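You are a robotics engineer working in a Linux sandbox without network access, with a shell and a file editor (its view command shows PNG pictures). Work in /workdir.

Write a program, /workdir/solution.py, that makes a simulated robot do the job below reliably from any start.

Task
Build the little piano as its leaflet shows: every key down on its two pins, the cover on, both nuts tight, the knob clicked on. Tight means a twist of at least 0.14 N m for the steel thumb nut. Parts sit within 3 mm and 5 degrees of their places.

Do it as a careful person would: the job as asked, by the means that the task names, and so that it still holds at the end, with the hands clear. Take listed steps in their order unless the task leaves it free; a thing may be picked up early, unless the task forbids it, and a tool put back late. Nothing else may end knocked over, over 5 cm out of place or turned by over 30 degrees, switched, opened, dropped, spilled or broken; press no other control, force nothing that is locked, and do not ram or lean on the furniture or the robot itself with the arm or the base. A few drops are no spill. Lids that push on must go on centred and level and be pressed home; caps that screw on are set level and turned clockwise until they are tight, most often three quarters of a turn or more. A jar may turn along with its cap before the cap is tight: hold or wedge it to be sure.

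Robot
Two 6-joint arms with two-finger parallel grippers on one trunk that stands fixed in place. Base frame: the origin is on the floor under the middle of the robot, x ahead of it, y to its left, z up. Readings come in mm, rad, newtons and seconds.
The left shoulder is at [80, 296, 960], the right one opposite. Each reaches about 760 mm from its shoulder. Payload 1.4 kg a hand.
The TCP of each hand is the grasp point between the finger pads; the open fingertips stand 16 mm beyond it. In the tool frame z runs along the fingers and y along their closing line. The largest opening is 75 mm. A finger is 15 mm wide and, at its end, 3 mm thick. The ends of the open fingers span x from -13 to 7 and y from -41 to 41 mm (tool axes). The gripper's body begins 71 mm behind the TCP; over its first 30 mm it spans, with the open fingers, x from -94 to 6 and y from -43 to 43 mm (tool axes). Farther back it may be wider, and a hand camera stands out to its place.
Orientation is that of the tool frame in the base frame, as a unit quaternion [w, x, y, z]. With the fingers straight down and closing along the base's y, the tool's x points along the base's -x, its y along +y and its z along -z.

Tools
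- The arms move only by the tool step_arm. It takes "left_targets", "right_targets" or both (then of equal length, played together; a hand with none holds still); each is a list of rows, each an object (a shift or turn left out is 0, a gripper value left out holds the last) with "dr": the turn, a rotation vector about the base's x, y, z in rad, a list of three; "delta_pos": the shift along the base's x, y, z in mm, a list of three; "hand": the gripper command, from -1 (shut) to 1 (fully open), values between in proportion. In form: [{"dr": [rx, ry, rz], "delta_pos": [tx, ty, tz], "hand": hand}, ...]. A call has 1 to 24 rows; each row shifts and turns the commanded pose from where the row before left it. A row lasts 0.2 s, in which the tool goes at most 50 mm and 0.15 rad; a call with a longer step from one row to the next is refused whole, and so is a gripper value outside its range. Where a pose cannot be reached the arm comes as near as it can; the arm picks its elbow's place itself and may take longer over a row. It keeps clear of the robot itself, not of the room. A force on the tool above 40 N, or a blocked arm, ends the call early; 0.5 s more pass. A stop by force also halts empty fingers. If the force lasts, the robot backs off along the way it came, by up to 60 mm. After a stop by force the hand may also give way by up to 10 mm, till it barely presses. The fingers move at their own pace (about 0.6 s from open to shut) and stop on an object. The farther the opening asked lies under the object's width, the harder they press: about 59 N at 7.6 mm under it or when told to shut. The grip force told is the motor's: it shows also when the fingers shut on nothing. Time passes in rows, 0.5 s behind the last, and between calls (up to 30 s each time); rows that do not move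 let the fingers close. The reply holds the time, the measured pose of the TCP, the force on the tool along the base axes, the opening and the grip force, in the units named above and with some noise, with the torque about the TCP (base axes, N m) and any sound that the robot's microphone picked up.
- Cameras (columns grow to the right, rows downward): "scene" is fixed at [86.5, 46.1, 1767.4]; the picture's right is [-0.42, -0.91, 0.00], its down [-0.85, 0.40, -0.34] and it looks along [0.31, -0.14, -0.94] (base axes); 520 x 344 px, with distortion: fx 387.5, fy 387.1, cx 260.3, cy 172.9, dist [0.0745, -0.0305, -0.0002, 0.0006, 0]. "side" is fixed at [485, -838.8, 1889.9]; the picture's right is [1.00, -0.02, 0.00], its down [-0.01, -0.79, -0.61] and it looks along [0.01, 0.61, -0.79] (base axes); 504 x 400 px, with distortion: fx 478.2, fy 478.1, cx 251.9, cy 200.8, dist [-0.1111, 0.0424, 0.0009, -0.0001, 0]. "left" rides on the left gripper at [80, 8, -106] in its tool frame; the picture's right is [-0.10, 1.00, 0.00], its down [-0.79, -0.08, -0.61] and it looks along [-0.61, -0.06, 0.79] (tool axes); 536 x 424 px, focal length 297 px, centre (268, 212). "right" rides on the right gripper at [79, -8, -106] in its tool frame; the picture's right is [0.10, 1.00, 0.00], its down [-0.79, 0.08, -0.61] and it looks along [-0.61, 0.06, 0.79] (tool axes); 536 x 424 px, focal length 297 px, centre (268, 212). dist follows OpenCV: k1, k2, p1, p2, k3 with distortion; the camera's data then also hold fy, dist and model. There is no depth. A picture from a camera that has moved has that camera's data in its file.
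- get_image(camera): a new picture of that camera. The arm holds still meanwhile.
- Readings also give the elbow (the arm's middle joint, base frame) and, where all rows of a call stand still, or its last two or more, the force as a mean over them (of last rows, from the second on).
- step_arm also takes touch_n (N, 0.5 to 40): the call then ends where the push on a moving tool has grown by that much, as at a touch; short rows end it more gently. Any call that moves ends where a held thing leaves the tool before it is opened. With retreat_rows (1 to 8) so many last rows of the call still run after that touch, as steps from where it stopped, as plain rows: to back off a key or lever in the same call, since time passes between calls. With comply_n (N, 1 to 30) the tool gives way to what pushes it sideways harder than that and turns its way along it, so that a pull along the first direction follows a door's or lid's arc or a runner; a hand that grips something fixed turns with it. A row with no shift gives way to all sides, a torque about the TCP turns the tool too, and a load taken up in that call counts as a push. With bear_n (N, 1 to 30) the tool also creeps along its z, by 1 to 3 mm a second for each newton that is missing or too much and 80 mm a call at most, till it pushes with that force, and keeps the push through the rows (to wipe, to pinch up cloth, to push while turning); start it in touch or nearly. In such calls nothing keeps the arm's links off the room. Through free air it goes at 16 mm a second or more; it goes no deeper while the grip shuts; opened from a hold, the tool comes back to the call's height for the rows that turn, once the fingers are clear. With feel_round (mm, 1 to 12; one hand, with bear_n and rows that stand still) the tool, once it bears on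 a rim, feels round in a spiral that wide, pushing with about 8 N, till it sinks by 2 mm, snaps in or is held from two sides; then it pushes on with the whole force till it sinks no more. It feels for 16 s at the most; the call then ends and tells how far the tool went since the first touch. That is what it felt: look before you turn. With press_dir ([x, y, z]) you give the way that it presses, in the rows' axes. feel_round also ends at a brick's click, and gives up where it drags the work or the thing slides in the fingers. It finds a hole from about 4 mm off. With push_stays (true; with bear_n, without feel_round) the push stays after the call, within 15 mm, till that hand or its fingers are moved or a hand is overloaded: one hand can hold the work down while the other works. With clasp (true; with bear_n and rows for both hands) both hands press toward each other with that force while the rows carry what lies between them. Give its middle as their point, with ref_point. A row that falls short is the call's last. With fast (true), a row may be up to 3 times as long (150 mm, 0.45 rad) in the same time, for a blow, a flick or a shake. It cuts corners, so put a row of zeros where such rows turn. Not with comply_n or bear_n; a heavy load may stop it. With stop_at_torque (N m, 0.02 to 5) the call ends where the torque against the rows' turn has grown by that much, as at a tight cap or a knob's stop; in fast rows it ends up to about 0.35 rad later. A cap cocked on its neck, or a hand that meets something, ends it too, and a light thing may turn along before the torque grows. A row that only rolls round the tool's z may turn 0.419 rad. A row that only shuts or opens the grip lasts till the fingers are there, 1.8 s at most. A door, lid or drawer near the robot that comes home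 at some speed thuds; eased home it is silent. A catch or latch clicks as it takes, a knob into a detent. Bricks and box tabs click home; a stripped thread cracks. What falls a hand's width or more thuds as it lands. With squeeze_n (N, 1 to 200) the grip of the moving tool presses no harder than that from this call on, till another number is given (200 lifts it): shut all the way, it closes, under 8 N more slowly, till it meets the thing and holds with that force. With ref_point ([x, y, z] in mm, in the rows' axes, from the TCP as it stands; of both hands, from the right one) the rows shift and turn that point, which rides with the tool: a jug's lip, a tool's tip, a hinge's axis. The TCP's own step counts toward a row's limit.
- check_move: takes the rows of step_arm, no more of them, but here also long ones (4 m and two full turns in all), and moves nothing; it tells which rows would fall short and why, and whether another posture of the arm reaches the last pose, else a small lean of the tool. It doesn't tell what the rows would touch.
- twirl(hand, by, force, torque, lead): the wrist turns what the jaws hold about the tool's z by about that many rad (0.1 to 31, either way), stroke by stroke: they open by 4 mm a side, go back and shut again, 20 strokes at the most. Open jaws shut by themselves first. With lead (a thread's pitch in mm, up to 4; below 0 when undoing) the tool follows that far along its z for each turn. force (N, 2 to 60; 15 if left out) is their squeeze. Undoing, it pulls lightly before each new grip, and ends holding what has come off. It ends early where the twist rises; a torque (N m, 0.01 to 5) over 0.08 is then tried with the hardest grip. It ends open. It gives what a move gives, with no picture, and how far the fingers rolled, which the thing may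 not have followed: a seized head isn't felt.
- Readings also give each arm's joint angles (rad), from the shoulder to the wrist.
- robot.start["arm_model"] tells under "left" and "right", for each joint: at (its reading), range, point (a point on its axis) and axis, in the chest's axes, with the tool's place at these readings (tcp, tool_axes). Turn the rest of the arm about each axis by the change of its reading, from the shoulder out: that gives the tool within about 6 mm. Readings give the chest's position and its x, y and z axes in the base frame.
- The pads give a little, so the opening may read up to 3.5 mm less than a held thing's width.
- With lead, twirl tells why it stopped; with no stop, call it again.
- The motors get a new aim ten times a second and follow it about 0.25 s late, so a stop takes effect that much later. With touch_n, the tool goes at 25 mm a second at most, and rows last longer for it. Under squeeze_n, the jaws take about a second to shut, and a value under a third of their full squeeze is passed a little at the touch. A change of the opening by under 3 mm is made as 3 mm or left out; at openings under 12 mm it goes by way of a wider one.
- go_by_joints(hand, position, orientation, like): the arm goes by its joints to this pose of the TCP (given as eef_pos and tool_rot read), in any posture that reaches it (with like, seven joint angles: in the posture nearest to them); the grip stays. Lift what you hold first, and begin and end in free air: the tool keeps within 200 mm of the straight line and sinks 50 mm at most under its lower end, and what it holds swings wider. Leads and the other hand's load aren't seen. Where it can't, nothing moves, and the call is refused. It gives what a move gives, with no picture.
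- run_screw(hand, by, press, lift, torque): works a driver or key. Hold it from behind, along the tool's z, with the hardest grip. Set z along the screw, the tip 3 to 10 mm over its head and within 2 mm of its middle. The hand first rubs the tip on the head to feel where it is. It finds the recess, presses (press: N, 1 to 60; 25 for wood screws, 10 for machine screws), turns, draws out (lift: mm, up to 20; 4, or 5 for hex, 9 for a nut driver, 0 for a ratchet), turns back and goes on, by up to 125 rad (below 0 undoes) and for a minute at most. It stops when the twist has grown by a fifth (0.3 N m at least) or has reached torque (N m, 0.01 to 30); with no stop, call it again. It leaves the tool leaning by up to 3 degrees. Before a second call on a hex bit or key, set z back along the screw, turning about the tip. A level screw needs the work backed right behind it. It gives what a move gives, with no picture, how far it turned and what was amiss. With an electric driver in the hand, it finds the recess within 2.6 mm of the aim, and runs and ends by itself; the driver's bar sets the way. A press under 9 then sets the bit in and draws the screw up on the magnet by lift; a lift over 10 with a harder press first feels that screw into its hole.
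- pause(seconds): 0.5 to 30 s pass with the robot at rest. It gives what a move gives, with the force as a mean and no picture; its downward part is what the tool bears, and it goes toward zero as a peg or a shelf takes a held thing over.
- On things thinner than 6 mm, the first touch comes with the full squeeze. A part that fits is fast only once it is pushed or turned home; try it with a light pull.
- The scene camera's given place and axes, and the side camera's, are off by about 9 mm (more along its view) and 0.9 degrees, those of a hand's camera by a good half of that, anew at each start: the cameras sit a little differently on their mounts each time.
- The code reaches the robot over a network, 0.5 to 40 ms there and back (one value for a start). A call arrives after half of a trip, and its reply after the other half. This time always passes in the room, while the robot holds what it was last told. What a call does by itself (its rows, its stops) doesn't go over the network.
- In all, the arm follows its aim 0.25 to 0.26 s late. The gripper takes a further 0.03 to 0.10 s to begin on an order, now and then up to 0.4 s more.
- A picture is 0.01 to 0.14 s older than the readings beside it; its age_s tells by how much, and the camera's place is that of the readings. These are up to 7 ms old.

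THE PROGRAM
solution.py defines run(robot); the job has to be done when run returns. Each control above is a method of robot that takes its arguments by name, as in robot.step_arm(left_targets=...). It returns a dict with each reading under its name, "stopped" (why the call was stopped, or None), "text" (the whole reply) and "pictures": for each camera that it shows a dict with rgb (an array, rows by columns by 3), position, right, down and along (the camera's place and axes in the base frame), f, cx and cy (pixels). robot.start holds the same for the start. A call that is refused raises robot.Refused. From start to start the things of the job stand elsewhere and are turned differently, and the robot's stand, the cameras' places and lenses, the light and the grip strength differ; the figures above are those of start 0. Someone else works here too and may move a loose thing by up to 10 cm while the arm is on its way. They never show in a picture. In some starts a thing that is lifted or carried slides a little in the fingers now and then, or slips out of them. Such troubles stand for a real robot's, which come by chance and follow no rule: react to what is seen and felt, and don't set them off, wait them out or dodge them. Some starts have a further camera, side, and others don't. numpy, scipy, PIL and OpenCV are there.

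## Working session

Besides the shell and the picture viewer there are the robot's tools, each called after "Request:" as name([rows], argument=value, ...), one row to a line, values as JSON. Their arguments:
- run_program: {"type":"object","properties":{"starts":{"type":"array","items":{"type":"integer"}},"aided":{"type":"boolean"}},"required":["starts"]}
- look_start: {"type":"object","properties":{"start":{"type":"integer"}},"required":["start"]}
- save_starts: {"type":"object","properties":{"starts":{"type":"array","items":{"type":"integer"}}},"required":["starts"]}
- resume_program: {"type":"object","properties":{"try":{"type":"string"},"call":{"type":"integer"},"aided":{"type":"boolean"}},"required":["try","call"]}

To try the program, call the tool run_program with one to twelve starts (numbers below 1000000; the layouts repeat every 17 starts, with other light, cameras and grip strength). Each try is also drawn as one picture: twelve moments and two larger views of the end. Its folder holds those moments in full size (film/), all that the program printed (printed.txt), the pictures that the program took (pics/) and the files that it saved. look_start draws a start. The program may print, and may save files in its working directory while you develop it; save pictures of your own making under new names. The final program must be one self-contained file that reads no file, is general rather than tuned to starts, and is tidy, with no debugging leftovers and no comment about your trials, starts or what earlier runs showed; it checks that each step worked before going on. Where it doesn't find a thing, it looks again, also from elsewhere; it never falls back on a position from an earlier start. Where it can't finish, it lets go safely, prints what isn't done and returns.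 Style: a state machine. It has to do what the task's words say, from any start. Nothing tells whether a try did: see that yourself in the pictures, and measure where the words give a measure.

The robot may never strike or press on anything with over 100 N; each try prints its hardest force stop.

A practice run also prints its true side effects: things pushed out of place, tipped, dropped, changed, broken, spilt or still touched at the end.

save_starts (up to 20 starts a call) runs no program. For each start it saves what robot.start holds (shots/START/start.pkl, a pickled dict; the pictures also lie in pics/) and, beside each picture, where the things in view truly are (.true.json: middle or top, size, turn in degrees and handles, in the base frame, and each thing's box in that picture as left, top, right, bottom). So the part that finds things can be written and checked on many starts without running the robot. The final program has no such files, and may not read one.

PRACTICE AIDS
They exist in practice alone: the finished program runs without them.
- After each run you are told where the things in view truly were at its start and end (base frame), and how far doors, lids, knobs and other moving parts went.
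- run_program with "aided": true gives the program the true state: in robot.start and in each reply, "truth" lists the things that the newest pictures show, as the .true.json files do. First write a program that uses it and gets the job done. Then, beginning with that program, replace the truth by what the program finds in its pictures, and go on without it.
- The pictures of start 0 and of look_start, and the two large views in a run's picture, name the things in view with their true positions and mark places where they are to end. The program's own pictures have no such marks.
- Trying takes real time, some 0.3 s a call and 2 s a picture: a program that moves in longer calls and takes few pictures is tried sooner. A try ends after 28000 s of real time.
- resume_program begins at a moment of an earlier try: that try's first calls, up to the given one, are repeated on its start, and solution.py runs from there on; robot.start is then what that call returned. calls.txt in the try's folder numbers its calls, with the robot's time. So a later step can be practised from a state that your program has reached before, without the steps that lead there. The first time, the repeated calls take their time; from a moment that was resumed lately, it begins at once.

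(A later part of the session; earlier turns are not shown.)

```bash
cd /workdir && ls && cat build.sh && cat exp/go.py && wc -l src/*.py
```

```text
P16.pkl
V16.pkl
a_geom.py
bed.py
build.sh
c1.py
c2.py
c3.py
c4.py
cal.pkl
casepar.pkl
det4.pkl
dev.py
ed1.py
ed2.py
ed3.py
ed4.py
ed5.py
efit.py
exp
fing.pkl
g1.py
g2.py
g3.py
g4.py
geo.py
held.pkl
kin.py
lay.py
lay2.py
mont.py
nt.sh
nutviews.pkl
obs14.pkl
off.py
pics
plot.py
pm.py
pm2.py
rot.py
runs
s1.py
s2.py
s3.py
s4.py
s5.py
s6.py
s7.py
s8.py
s9.py
shots
solution.py
src
src020
start0
sub.py
t1.py
t2.py
t3.py
t4.py
t5.py
t6.py
t7.py
t8.py
t9.py
tr.py
u1.py
u2.py
u3.py
u4.py
u5.py
u6.py
u7.py
u8.py
u9.py
v
views4.pkl
w1.py
w2.py
w3.py
w4.py
x1.py
x2.py
x3.py
x4.py
x5.py
x6.py
xlib.py
#!/bin/bash
# build.sh [exp/main.py]: dev build with recorder; no argument: the final program
cd /workdir
if [ -z "$1" ]; then cat src/*.py > solution.py; else cat src/*.py exp/rec.py "$@" > solution.py; fi
python -m pyflakes solution.py 2>/dev/null | grep -v redefinition; python -c "import ast;ast.parse(open('/workdir/solution.py').read())"
import glob as _glob,re as _re
def _wrap(cls,name,after=None,before=None):
    f=getattr(cls,name)
    def g(self,*a,**k):
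        if before: before(self,*a,**k)
        r=f(self,*a,**k)
        if after: after(self,r,*a,**k)
        return r
    g.__name__=name;setattr(cls,name,g)
def tw(d): return np.r_[d[:3],d[3:]/DEG].round(1)
def rel(b,t,seat): return tw(pose_twist(inv(b.case.pose@seat)@t.pose))
def desc(h): return f'{h.arm.side[0].upper()} at {h.pose[:3,3].round()} yaw {yaw_of(h.pose@pose((0,0,0),FINGERS_DOWN))/DEG:.0f} tilt {180-tilt_of(h.pose)/DEG:.0f}'
def keep(m,state):
    if REC.off: return
    t=REC.pause(seconds=.5)['time_s'];n=REC.base+len(REC.log)-1;m.state=state
    _P(open(f'ck{n}_{t:.2f}.pkl','wb')).dump(m);say(f'== ck {n}',state.name,m.count)
    open('notes.txt','w').write('\n'.join(REC.notes))
def planned(m,r):
    p=m.plan
    if r in(State.MOUNT,State.FERRY,State.FETCH,State.STRAIGHTEN): say(r.name,p[0].shape.name,p[0].middle[:2].round(),round(yaw_of(p[0].pose)/DEG),desc(p[1]),p[2].round() if r in(State.FETCH,State.STRAIGHTEN) else carry(p[2],p[0].shape.middle)[:2].round() if r is State.FERRY else '')
    elif r is State.MOVE_CASE: say(r.name,m.bench.case.middle[:2].round(),round(yaw_of(m.bench.case.pose)/DEG),'to',carry(p[1],CASE.middle)[:2].round(),round(yaw_of(p[1])/DEG),desc(p[0]))
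_wrap(Assembly,'choose',planned,lambda m:keep(m,State.CHOOSE))
_wrap(Assembly,'tighten',None,lambda m:keep(m,State.TIGHTEN))
_wrap(Assembly,'press',None,lambda m:keep(m,State.PRESS))
_wrap(Assembly,'recover',None,lambda m,s,t:say('TROUBLE',s.name,m.count,t))
_wrap(Bench,'survey',lambda b,r,*a,**k:say('survey',r,[s.name for s in b.missing()],len(b.parts)))
_wrap(Bench,'calibrate',lambda b,r,a:say('calibrated',r,a.side,(b.belief.mean[a.model.offset]/DEG).round(1)))
_wrap(Hands,'grasp',lambda h,r,t,hold:say('  grasp w',hold.arm.width,'off',(inv(t.pose)@hold.arm.tool-hold.pose)[:3,3].round(1)))
def pre(h,a,**k): h.g0=a.held.grip
def post(h,r,a,**k):
    b=h.bench;say('   held',tw(pose_twist(inv(h.g0)@a.held.grip)) if a.held.grip is not h.g0 else '=',a.width,'case' if b.case in r else '-',len(r))
_wrap(Hands,'look',post,pre)
_wrap(Hands,'bring',lambda h,r,a,s,o:say('  lean',a.seat_yaw/DEG,np.array([k.lean/DEG for k in h.bench.marks]).round(1)) if s.shape in KEYS else 0)
_wrap(Assembly,'settle',lambda m,r:say('  leans',np.array([k.lean/DEG for k in m.bench.marks]).round(1)))
_wrap(Hands,'off_seat',lambda h,r,t,s:say('  height',rel(h.bench,t,s.seat),np.round(r,1),t.holder.lead.round(1)))
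_wrap(Hands,'measure',lambda h,r,*a:say('  measure',r))
_wrap(Hands,'slide_case',lambda h,r,*a:say('  case',h.bench.case.middle[:2].round(),round(yaw_of(h.bench.case.pose)/DEG)))
_wrap(Hands,'push',lambda h,r,t,*a:say('  pushed'))
_wrap(Hands,'lay',lambda h,r,*a:say('  laid'))
_wrap(Hands,'press_down',lambda h,r,*a:say('  touch',r))
_wrap(Arm,'orbit',lambda a,r,x:say('   orbit',x))
_wrap(Arm,'rock',lambda a,r,*x:say('   rock'))
_wrap(Hands,'snap_on',lambda h,r,a:say('  snap',r,a.sounds))
_wrap(Hands,'wrench',lambda h,r,a,n,x,i:say('  wrench',r,'idle',i,[o[a.side+'_wrist_torque'][2] for _,_,o in REC.log[-14:] if a.side+'_wrist_torque' in o],a.sounds))
_wrap(Hands,'screw',lambda h,r,a,n:say('  screw',r,a.sounds))
def resume(robot):
    REC.base=0
    if robot.start['time_s']<.01: return None
    f=max(_glob.glob(f"/workdir/runs/*/ck*_{robot.start['time_s']:.2f}.pkl"),key=os.path.getmtime);REC.base=int(_re.findall(r'ck(\d+)',f)[0]);say('resumed',f)
    return restore(f)
SKIP=(39,40,41,45,46,48)
def main(robot):
    m=resume(robot)
    if m is None: m=Assembly(robot);m.state=State.ORIENT;m.count=13*(int(_re.findall(r'start(\d+)',os.getcwd()+'start0')[0]) in SKIP)
    try: m.run(m.state)
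    finally: say('END count',m.count,'troubles',m.troubles,loud=True)
   175 src/a_geom.py
   245 src/b_shapes.py
   319 src/c_vision.py
   207 src/d_belief.py
   203 src/e_arm.py
   342 src/f_world.py
   338 src/g_plan.py
   276 src/h_skills.py
   264 src/i_machine.py
  2369 total
```

```bash
cd /workdir && cat src/i_machine.py src/h_skills.py
```

```text
# --------------------------------------------------------------------------
# The state machine
# --------------------------------------------------------------------------
class State(enum.Enum):
    ORIENT = "learn where the case and the arms are"
    SURVEY = "find the parts"
    CHOOSE = "choose the next move"
    MOVE_CASE = "slide the case within reach"
    FERRY = "carry a part to a handier spot"
    FETCH = "draw a part within reach"
    STRAIGHTEN = "push a white key out of the last one's room"
    MOUNT = "pick up the next part"
    SET_DOWN = "let a key or the cover down on its seat"
    SETTLE = "press it down and feel that it is home"
    LIFT_OFF = "take a part that stuck off again"
    TIGHTEN = "screw a nut tight"
    PRESS = "press the knob home"
    PUT_BACK = "lay a held part down again"
    FIND_CASE = "find the case again"
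    FINISH = "let go, clear the hands and tell what is not done"
    END = "end"


class Assembly:
    def __init__(self, robot):
        self.bench = Bench(robot)
        self.hands, self.planner = Hands(self.bench), None
        self.count = self.moves = self.troubles = 0
        self.plan = self.focus = self.failure = None
        self.stuck_at = 0.0

    @property
    def step(self):
        return STEPS[self.count]

    def run(self, state=State.ORIENT):
        while state is not State.END:
            try:
                state = getattr(self, state.name.lower())()
            except Trouble as trouble:
                state = self.recover(state, trouble)

    def orient(self):
        bench = self.bench
        as_pictured = bench.find_case()
        case = bench.case
        for arm in sorted(bench.arms, key=lambda a: np.linalg.norm(a.kinematics.base - case.middle)):
            if not bench.calibrate(arm):
                raise Trouble(f"the {arm.side} hand's camera does not show the case")
            bench.scene_error = case.pose @ inv(as_pictured)
        bench.shots = None
        return State.SURVEY

    def survey(self):
        if self.focus is None:
            self.bench.survey(self.bench.case.middle)
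        else:
            self.bench.survey(self.focus, 120.0)
        self.planner = self.planner or Planner(self.bench)
        return State.CHOOSE

    def choose(self):
        if self.count == len(STEPS):
            return State.FINISH
        planner, step = self.planner, self.step
        self.moves += 1
        if self.moves > 30:
            raise Trouble(f"no move brings the {step.shape.name} to its seat")
        if not planner.can_seat(step):
            return self.choose_case_move([step])
        if step.shape is COVER and self.moves < 8:
            for later in STEPS[self.count + 1:]:
                with contextlib.suppress(Trouble):
                    if not planner.can_seat(later):
                        return self.choose_case_move([step, later])
        if step.shape is KEY_TOP and (key := self.bench.marks[-1]).lean > 1.1 * DEG and self.moves < 12:
            if plan := planner.straightening(key):
                self.plan = key, *plan
                return State.STRAIGHTEN
        things = [t for t in self.bench.parts if t.loose and t.shape is step.shape and t.sightings]
        if not things:
            raise Trouble(f"no {step.shape.name} was found")
        if plan := planner.direct(step, things):
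            self.plan = plan
            return State.MOUNT
        return self.choose_relocation(things, step)

    def choose_case_move(self, needed):
        move = self.planner.case_move(needed, STEPS[self.count + 1:])
        if move is None:
            raise Trouble(f"the seat of the {self.step.shape.name} is out of reach")
        path, blockers = move
        if blockers:
            return self.choose_relocation(blockers, None, [(CASE, at) for at in path])
        self.plan = self.planner.case_hold(path)
        if self.plan is None:
            raise Trouble("the case is out of reach")
        return State.MOVE_CASE

    def choose_relocation(self, things, step, keep_off=(), depth=2):
        for thing in things:
            if plan := self.planner.ferry(thing, step, keep_off):
                self.plan = thing, *plan
                return State.FERRY
        for thing in things if depth else ():
            if plan := self.planner.fetch(thing):
                hold, point, pull, path, blockers = plan
                if blockers:
                    return self.choose_relocation(blockers, None, [(thing.shape, at) for at in path], depth - 1)
                self.plan = thing, hold, pull, path
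                self.planner.hooked.append(point)
                return State.FETCH
        raise Trouble(f"the {things[0].shape.name} is out of reach")

    def move_case(self):
        self.hands.slide_case(*self.plan)
        return State.CHOOSE

    def ferry(self):
        thing, hold, spot = self.plan
        self.hands.pick(thing, hold)
        self.hands.lay(hold.arm, spot)
        return State.CHOOSE

    def fetch(self):
        thing, hold, pull, path = self.plan
        self.hands.push(thing, hold, pull)
        self.forget(thing)
        self.focus = carry(path[len(path) // 2], thing.shape.middle)
        self.bench.hints += [(thing.shape, at) for at in path[::3]]
        return State.SURVEY

    def straighten(self):
        self.hands.push(*self.plan)
        self.bench.unsettle()
        self.bench.look(self.plan[1].arm)
        return State.CHOOSE

    def mount(self):
        thing, hold = self.plan
        self.hands.pick(thing, hold)
        if not thing.shape.turns:
            costs, tools = self.planner.seat_costs(hold.arm, self.step)
            hold.arm.seat_yaw = yaw_of(inv(self.bench.case.pose) @ tools[costs.argmin()] @ inv(hold.pose))
        return {NUT: State.TIGHTEN, KNOB: State.PRESS}.get(thing.shape, State.SET_DOWN)

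    def put_on_case(self, thing):
        thing.holder.held = None
        thing.sit(self.bench.case, self.step.seat)

    def forget(self, thing):
        """Strikes out a part, so that the next survey looks for it, first where it last was."""
        self.focus = thing.middle * (1, 1, 0) + TABLE * UP
        self.bench.parts.remove(thing)
        if thing.holder:
            thing.holder.held = None

    def step_done(self):
        self.count, self.moves, self.troubles, self.plan = self.count + 1, 0, 0, None
        return State.CHOOSE

    def set_down(self):
        thing, hold = self.plan
        self.hands.thread(hold.arm, self.step)
        self.put_on_case(thing)
        self.hands.let_go(hold.arm)
        return State.SETTLE

    def settle(self):
        (thing, hold), bench = self.plan, self.bench
        height = self.hands.press_down(thing, hold)
        if height < -4:
            raise Dropped(thing)
        bench.unsettle()
        view, _ = bench.look(hold.arm)
        if thing.shape is COVER:
            height = max(height, (self.hands.measure(hold.arm, view, thing) or 0) - 2)
        if height >= 2:
            self.stuck_at = height
            return State.LIFT_OFF
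        if thing.shape is not BLACK:
            bench.marks.append(thing)
            bench.look(hold.arm, view)
        return self.step_done()

    def lift_off(self):
        thing, hold = self.plan
        arm, at = hold.arm, shifted(thing.pose, max(self.stuck_at, self.step.drop) * UP)
        arm.move(shifted(at @ hold.pose, 20 * UP), 5, width=arm.held_width + PLAY_TO_SEAT + 3, rest=2)
        arm.take(thing, self.hands.shut_on(thing, hold, at))
        arm.rise(25, 4)
        raise Trouble(f"the {thing.shape.name} stuck {self.stuck_at:.0f} mm over its seat")

    def tighten(self):
        nut, hold = self.plan
        if hold.arm.held:
            self.hands.thread(hold.arm, self.step)
            self.put_on_case(nut)
        tight = self.hands.screw(hold.arm, nut)
        hold.arm.rise(28)
        off = self.hands.measure(hold.arm, self.bench.look(hold.arm)[0], nut)
        if not tight or (off or 0) > 3:
            raise Trouble("the nut does not get tight on the cover")
        return self.step_done()

    def press(self):
        knob, hold = self.plan
        self.hands.thread(hold.arm, self.step)
        if not self.hands.snap_on(hold.arm):
            hold.arm.rise(25, 4)
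            raise Trouble("the knob does not click on")
        self.put_on_case(knob)
        self.hands.let_go(hold.arm, PLAY_TO_PICK)
        return self.step_done()

    def put_back(self):
        for arm in self.bench.arms:
            if arm.held:
                spot = self.planner.resting_spot(arm)
                if spot is None:
                    raise Trouble(f"there is no room to lay the {arm.held.shape.name} down")
                self.hands.lay(arm, spot)
        return State.FINISH if self.failure else State.CHOOSE

    def find_case(self):
        self.bench.find_case()
        self.bench.check_case()
        return State.PUT_BACK

    def finish(self):
        for arm in self.bench.arms:
            self.bench.park(arm)
        if self.count < len(STEPS):
            print(f"Stopped because {self.failure}. Not done:", ", ".join(s.shape.name for s in STEPS[self.count:]))
        return State.END

    def recover(self, state, trouble):
        """Chooses the state that mends a trouble, or gives up after too many in one step."""
        bench, thing = self.bench, getattr(trouble, "thing", None)
        holding = any(arm.held for arm in bench.arms)
        self.troubles += 1
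        if state is State.FINISH or self.troubles > 14:
            return State.END
        if self.troubles > 10 or self.planner is None or state is State.TIGHTEN and not holding:
            self.failure = self.failure or trouble
        if state in (State.MOUNT, State.FERRY, State.SET_DOWN, State.TIGHTEN, State.PRESS):
            self.plan[0].failed_holds.append(self.plan[1])
        if thing and (thing is bench.case or state is State.STRAIGHTEN) and not self.failure:
            return State.FIND_CASE
        if thing in bench.parts:
            self.forget(thing)
        if any(arm.held for arm in bench.arms):
            return State.PUT_BACK
        if self.failure:
            return State.FINISH
        if state in (State.SETTLE, State.LIFT_OFF) and not thing:
            return State.SETTLE
        return State.SURVEY if thing or state is State.CHOOSE else State.CHOOSE


def run(robot):
    Assembly(robot).run()


# --------------------------------------------------------------------------
# What the hands do with a part
# --------------------------------------------------------------------------
AIMED_TWIST, LEAST_TWIST = 0.24, 0.18
RUNNING_SQUEEZE = 30
NUT_GRIP_HEIGHT = 21.0
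NUT_OPENING = 38.0
SNAP_FORCE = 32.0


class Hands:
    def __init__(self, bench):
        self.bench = bench

    # ---- taking and laying down ------------------------------------------
    def reach_for(self, thing, hold, opening, leeway=7):
        """Brings the fingers over a thing, checking by eye that it lies as planned."""
        bench, arm, planned = self.bench, hold.arm, thing.pose
        bench.travel(arm, shifted(planned @ hold.pose, 40 * UP), opening)
        seen = thing in bench.look(arm)[1]
        if seen or not thing.misses:
            if np.abs(carry(thing.pose, thing.shape.outline()) - carry(planned, thing.shape.outline())).max() > leeway:
                raise Trouble(f"the {thing.shape.name} does not lie as planned")
            arm.move(shifted(thing.pose @ hold.pose, 20 * UP), 5, rest=2)
            seen = thing in bench.look(arm)[1] or seen
        if not seen:
            raise Lost(thing)

    def shut_on(self, thing, hold, at):
        """Lowers the fingers beside a thing at a pose and grips it; returns its pose in the tool frame."""
        arm, width = hold.arm, GRIPS[thing.shape]["width"][hold.number]
        if not arm.descend(at @ hold.pose):
            raise Trouble(f"the fingers did not get down beside the {thing.shape.name}")
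        opening = arm.width
        arm.set_width(0, squeeze_n=FULL_SQUEEZE)
        if not width - 4 < arm.width < width + 2:
            found = arm.width
            arm.set_width(opening)
            raise Trouble(f"the grip on the {thing.shape.name} is {found:.0f} mm wide")
        miss = inv(hold.pose) @ inv(at) @ arm.tool
        miss[1, 3] = 0
        return inv(squared(thing.shape, hold) @ miss)

    def grasp(self, thing, hold):
        self.reach_for(thing, hold, min(GRIPS[thing.shape]["width"][hold.number] + PLAY_TO_PICK, OPEN))
        try:
            return self.shut_on(thing, hold, thing.pose)
        except Trouble:
            thing.doubt(4, 4 * DEG)
            raise

    def pick(self, thing, hold):
        hold.arm.take(thing, self.grasp(thing, hold))
        hold.arm.rise(22, 6)
        self.look(hold.arm, first=True)

    def look(self, arm, first=False):
        """Looks at the bench and at the held part: first for how it lies in the fingers, then for whether it slid."""
        thing, view = arm.held, self.bench.photograph(arm)
        guess, to_part = inv(arm.model.mount()) @ thing.grip, adjoint(inv(thing.grip) @ pose((0, 0, 9)))
        if thing.shape.turns:
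            near, far = spread_of((1.2, 0.4, 0.8), (0.01, 0.02, 0.01)), spread_of((5, 0.6, 5), (0.015, 0.2, 0.015))
        else:
            near, far = spread_of((1.2, 0.4, 0.6), 0.003), spread_of((2, 0.6, 4), 0.003)
        fit, slid = (view.fit(thing.shape, guess, to_part @ spread @ to_part.T) for spread in (near / (1 if first else 30), far))
        if slid and trust(slid) > max(trust(fit) + 0.25 if fit else 0, 0.72):
            thing.grip = arm.model.mount() @ slid.pose
        elif first and fit and trust(fit) > 0.45:
            thing.grip = arm.model.mount() @ fit.pose
        return self.bench.look(arm, view)[1]

    @staticmethod
    def let_go(arm, play=PLAY_TO_SEAT):
        """Opens a little and draws the fingers straight up."""
        arm.held = None
        arm.set_width(min(arm.width + play, OPEN))
        arm.rise(28)

    def lay(self, arm, spot):
        thing = arm.held
        self.bench.fly(arm, shifted(spot @ inv(thing.grip), 25 * UP))
        self.look(arm)
        arm.descend(shifted(spot @ inv(thing.grip), -0.5 * UP))
        thing.lay(thing.pose, 2, 2 * DEG)
        self.let_go(arm, PLAY_TO_PICK)
        self.bench.look(arm)

    # ---- seating ---------------------------------------------------------
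    def over_seat(self, arm, step, height, offset=(0, 0)):
        """The tool pose that holds the part at a height over its seat."""
        place = pose((*offset, height), turn(2, arm.seat_yaw))
        return self.bench.case.pose @ step.seat @ place @ inv(arm.held.grip)

    def passing_lean(self, step):
        """The turn on its pins that lets a key pass the white keys beside it."""
        leans = [key.lean for key in self.bench.marks if abs(key.seat[0, 3] - step.seat[0, 3]) < PITCH + 1]
        if not leans:
            return 0.0
        if step.shape is BLACK:
            return np.clip(np.mean(leans), -KEY_PLAY, KEY_PLAY)
        return np.clip((leans[0] + 0.3 * DEG) / (2 if step.shape is KEY_TOP else 1), 0, KEY_PLAY)

    def bring(self, arm, step, offset):
        """Brings the held part close over its seat and looks at both; the cover first peeks past it."""
        bench = self.bench
        for height, aside in ((30, 56), (14, 40), (12, 0)) if step.shape is COVER else ((30, 0), (14, 0)):
            goals = np.array([self.over_seat(arm, step, step.catch + h, np.add(offset, (0, share * aside)))
                              for share in (-1, -0.65, 0.7, 0) for h in (height, 12)])
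            room, wide, _ = bench.clearance(arm, goals, arm.width, (), arm.load())
            if room.max() < 0:
                raise Trouble(f"the seat of the {step.shape.name} is out of reach in this grip")
            goal = goals[np.argmax((room > 0) * (1 + (wide > 3)))]
            if np.linalg.norm((goal - arm.tool)[:2, 3]) > 65 or (goal[:3, :3] * arm.tool[:3, :3]).sum() < 2.95:
                bench.fly(arm, goal)
            else:
                arm.move(goal, 5, rest=2)
            if bench.case not in self.look(arm) and bench.case.misses:
                raise Lost(bench.case)
            if step.shape in KEYS:
                arm.seat_yaw = self.passing_lean(step)

    def off_seat(self, thing, step):
        """How far the bores of a part lie beside their places, and how high over them."""
        bores = step.shape.bores
        error = carry(thing.pose, bores) - carry(self.bench.case.pose @ step.seat, bores)
        return np.linalg.norm(error[:, :2], axis=1).max(), error[:, 2].max()

    def thread(self, arm, step):
        """Lowers the held part over its pins, studs or shaft till they guide it."""
        guided = step.catch - min(4.0, (step.catch - step.drop) / 2)
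        down = min(step.drop + 2, guided)
        for attempt, offset in enumerate(((0, 0), (0, 0), (0.8, 0), (-0.8, 0), (0, 0.8))):
            self.bring(arm, step, offset)
            arm.descend(self.over_seat(arm, step, step.drop, offset), step.catch - step.drop)
            for radius in (3.0, 5.0, None):
                self.look(arm)
                beside, height = self.off_seat(arm.held, step)
                if beside > 4.5 or height < down or radius is None:
                    break
                if height > guided:
                    arm.orbit(radius)
                else:
                    arm.rock(arm.held.pose[:3, 3], 2.5 * DEG if step.shape is not COVER else 0.7 * DEG)
                arm.descend(self.over_seat(arm, step, step.drop, offset), step.catch + 5)
            if beside < 3.5 and height < (down if attempt < 2 else guided):
                if step.shape in WHITES and arm.seat_yaw > 0.5 * DEG:
                    arm.nudge(NOWHERE, -1.3 * arm.seat_yaw * UP, arm.held.pose[:3, 3])
                return
            arm.relax()
            arm.rise(step.catch + 20 - height, 4)
            self.bench.unsettle()
        raise Trouble(f"the {step.shape.name} does not go into its seat")

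    def press_down(self, thing, hold):
        """Presses the shut fingertips on a part on the case; returns how high it lies over its seat."""
        arm = hold.arm
        spot = carry(thing.pose, (*carry(hold.pose, (0, 0, 9))[:2], thing.shape.height))
        goal = fingertips_at(spot, (thing.pose @ hold.pose)[:3, :3])
        arm.set_width(0)
        for radius in (3.0, 4.5, None):
            arm.move(shifted(goal, 15 * UP), 4, rest=1)
            arm.glide(shifted(goal, min(arm.pressing, 0) * UP - arm.give(3.5) * UP), 2.5, rest=2)
            height = (arm.tool - goal)[2, 3]
            if height < 2 or radius is None:
                break
            arm.orbit(radius)
        arm.move(shifted(goal, 38 * UP), 6, rest=2)
        return height

    def measure(self, arm, view, thing):
        """How far the bores of a part on the case are seen from their places; None if it is not seen."""
        guess = inv(arm.camera) @ thing.pose
        tilt = 0.03 if thing.shape.turns else 0.003
        fit = view.fit(thing.shape, guess, spread_of((0.6, 0.6, 4), (tilt, tilt, tilt / 3)),
                       self.bench.hiding(arm.camera, [thing]))
        if not fit or trust(fit) < 0.5:
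            return None
        return np.linalg.norm(carry(fit.pose, thing.shape.bores) - carry(guess, thing.shape.bores), axis=1).max()

    def snap_on(self, arm):
        """Pushes the held knob down, harder and harder, till it is heard to snap."""
        while not any(sound in arm.sounds for sound in ("snap", "click")):
            if arm.force[2] > SNAP_FORCE or -arm.lead[2] > arm.give(SNAP_FORCE + 4):
                break
            if not arm.nudge(-arm.give(2.5) * UP, rest=2):
                break
        arm.play(list(np.linspace(arm.aim, arm.stance.q, 5)[1:]), rest=1)
        return any(sound in arm.sounds for sound in ("snap", "click"))

    # ---- screwing --------------------------------------------------------
    def sweep(self, arm, nut):
        """Upright tool poses round a nut, clockwise as far as there is room, and which of them is the present one."""
        centre = carry(nut.pose, NUT_GRIP_HEIGHT * UP)
        heading = math.atan2(*(centre - arm.kinematics.base)[1::-1])
        tools = pose(centre, tool_turn(heading + np.arange(120, -121, -7.5) * DEG))
        room, wide, _ = self.bench.clearance(arm, tools, NUT_OPENING)
        now = np.argmax(tools[:, :3, 0] @ arm.tool[:3, 0])
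        shut_off = np.r_[-1, np.nonzero((room < 0.07) | (wide < 4))[0], len(tools)]
        first, last = shut_off[shut_off < now].max() + 1, shut_off[shut_off > now].min()
        return tools[first:last], now - first

    def wrench(self, arm, nut, angle, idle):
        """Turns the gripped nut on by small steps, at most by an angle; returns the twist that it took."""
        arm.set_width(0, squeeze_n=FULL_SQUEEZE)
        readings, twists = [0.0, 0.0], []
        for _ in range(int(angle / (1.5 * DEG))):
            arm.nudge(NOWHERE, -1.5 * DEG * UP, nut.middle)
            readings.append(arm.torque[2] - idle)
            twists.append(np.mean(readings[-3:]))
            if twists[-1] > AIMED_TWIST or len(twists) > 10 and twists[-1] < twists[-9] + 0.02:
                break
        return max(twists)

    def screw(self, arm, nut):
        """Turns a nut that the fingers hold on its stud clockwise, stroke by stroke, till it is tight."""
        turned, idle, snug, stop = 0.0, [0.04], False, 0.12
        for _ in range(70):
            tools, now = self.sweep(arm, nut)
            arm.set_width(0, squeeze_n=RUNNING_SQUEEZE)
            if not 17 < arm.width < 23:
                raise Trouble(f"the grip on the nut is {arm.width:.0f} mm wide")
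            start, twist = arm.stance.q[5], 0.0
            if not snug:
                tools[:, 2, 3] = arm.tool[2, 3] - arm.give(2.5)
                free = arm.play(list(arm.model.angles_for(tools[now + 1:])[0]), rest=1, stop_at_torque=stop)
                snug = not free or arm.torque[2] > np.median(idle) + 0.07
                idle += [arm.torque[2]] if free else []
            left = (len(tools) - 1 - now) * 7.5 * DEG - (start - arm.stance.q[5])
            if snug and left > 40 * DEG:
                twist, snug, stop = self.wrench(arm, nut, left, np.median(idle)), False, stop + 0.02
            turned += start - arm.stance.q[5]
            arm.relax()
            arm.set_width(NUT_OPENING, squeeze_n=FULL_SQUEEZE)
            if twist > LEAST_TWIST or turned > 24 * math.pi:
                return twist > LEAST_TWIST
            self.bench.look(arm)
            tools, now = self.sweep(arm, nut)
            arm.play(list(arm.model.angles_for(tools[:now + 1][::-1])[0]), rest=1)
        return False

    # ---- sliding ---------------------------------------------------------
    def slide_case(self, hold, goal):
        """Takes the case by a wall and slides it over the table."""
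        arm, case = hold.arm, self.bench.case
        grip = self.grasp(case, hold)
        for _ in range(14):
            at = arm.tool @ grip
            shift, spin = (goal @ inv(grip) - arm.tool)[:3, 3] * (1, 1, 0), wrap(yaw_of(goal) - yaw_of(at))
            far = np.linalg.norm(shift) + 100 * abs(spin)
            if far < 8 or np.linalg.norm(arm.lead) > 45:
                break
            share = min(1, 25 / far)
            if not arm.glide(pose(arm.tool[:3, 3] + share * shift, turn(2, share * spin) @ arm.tool[:3, :3]), 4):
                break
        arm.relax()
        case.lay(arm.tool @ grip, 4, 3 * DEG)
        self.let_go(arm, PLAY_TO_PICK)
        self.bench.check_case()

    def push(self, thing, hold, shift):
        """Hooks the shut fingertips behind a part, or sets them on it, and leads them along a level shift."""
        arm = hold.arm
        self.reach_for(thing, hold, 0.0, 20)
        goal = shifted(thing.pose @ hold.pose, shift)
        arm.descend(thing.pose @ hold.pose)
        for _ in range(4 + int(np.linalg.norm(shift) / 12)):
            rest = (goal - arm.tool)[:3, 3]
            far = np.linalg.norm(rest[:2])
            if far < 2.5:
                break
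            lift = max(rest[2], min(arm.pressing - arm.give(2.0), 3))
            arm.glide(shifted(arm.tool, np.r_[rest[:2] * min(1, 15 / far), lift]), 3)
        arm.relax()
        arm.rise(40, 6)
```

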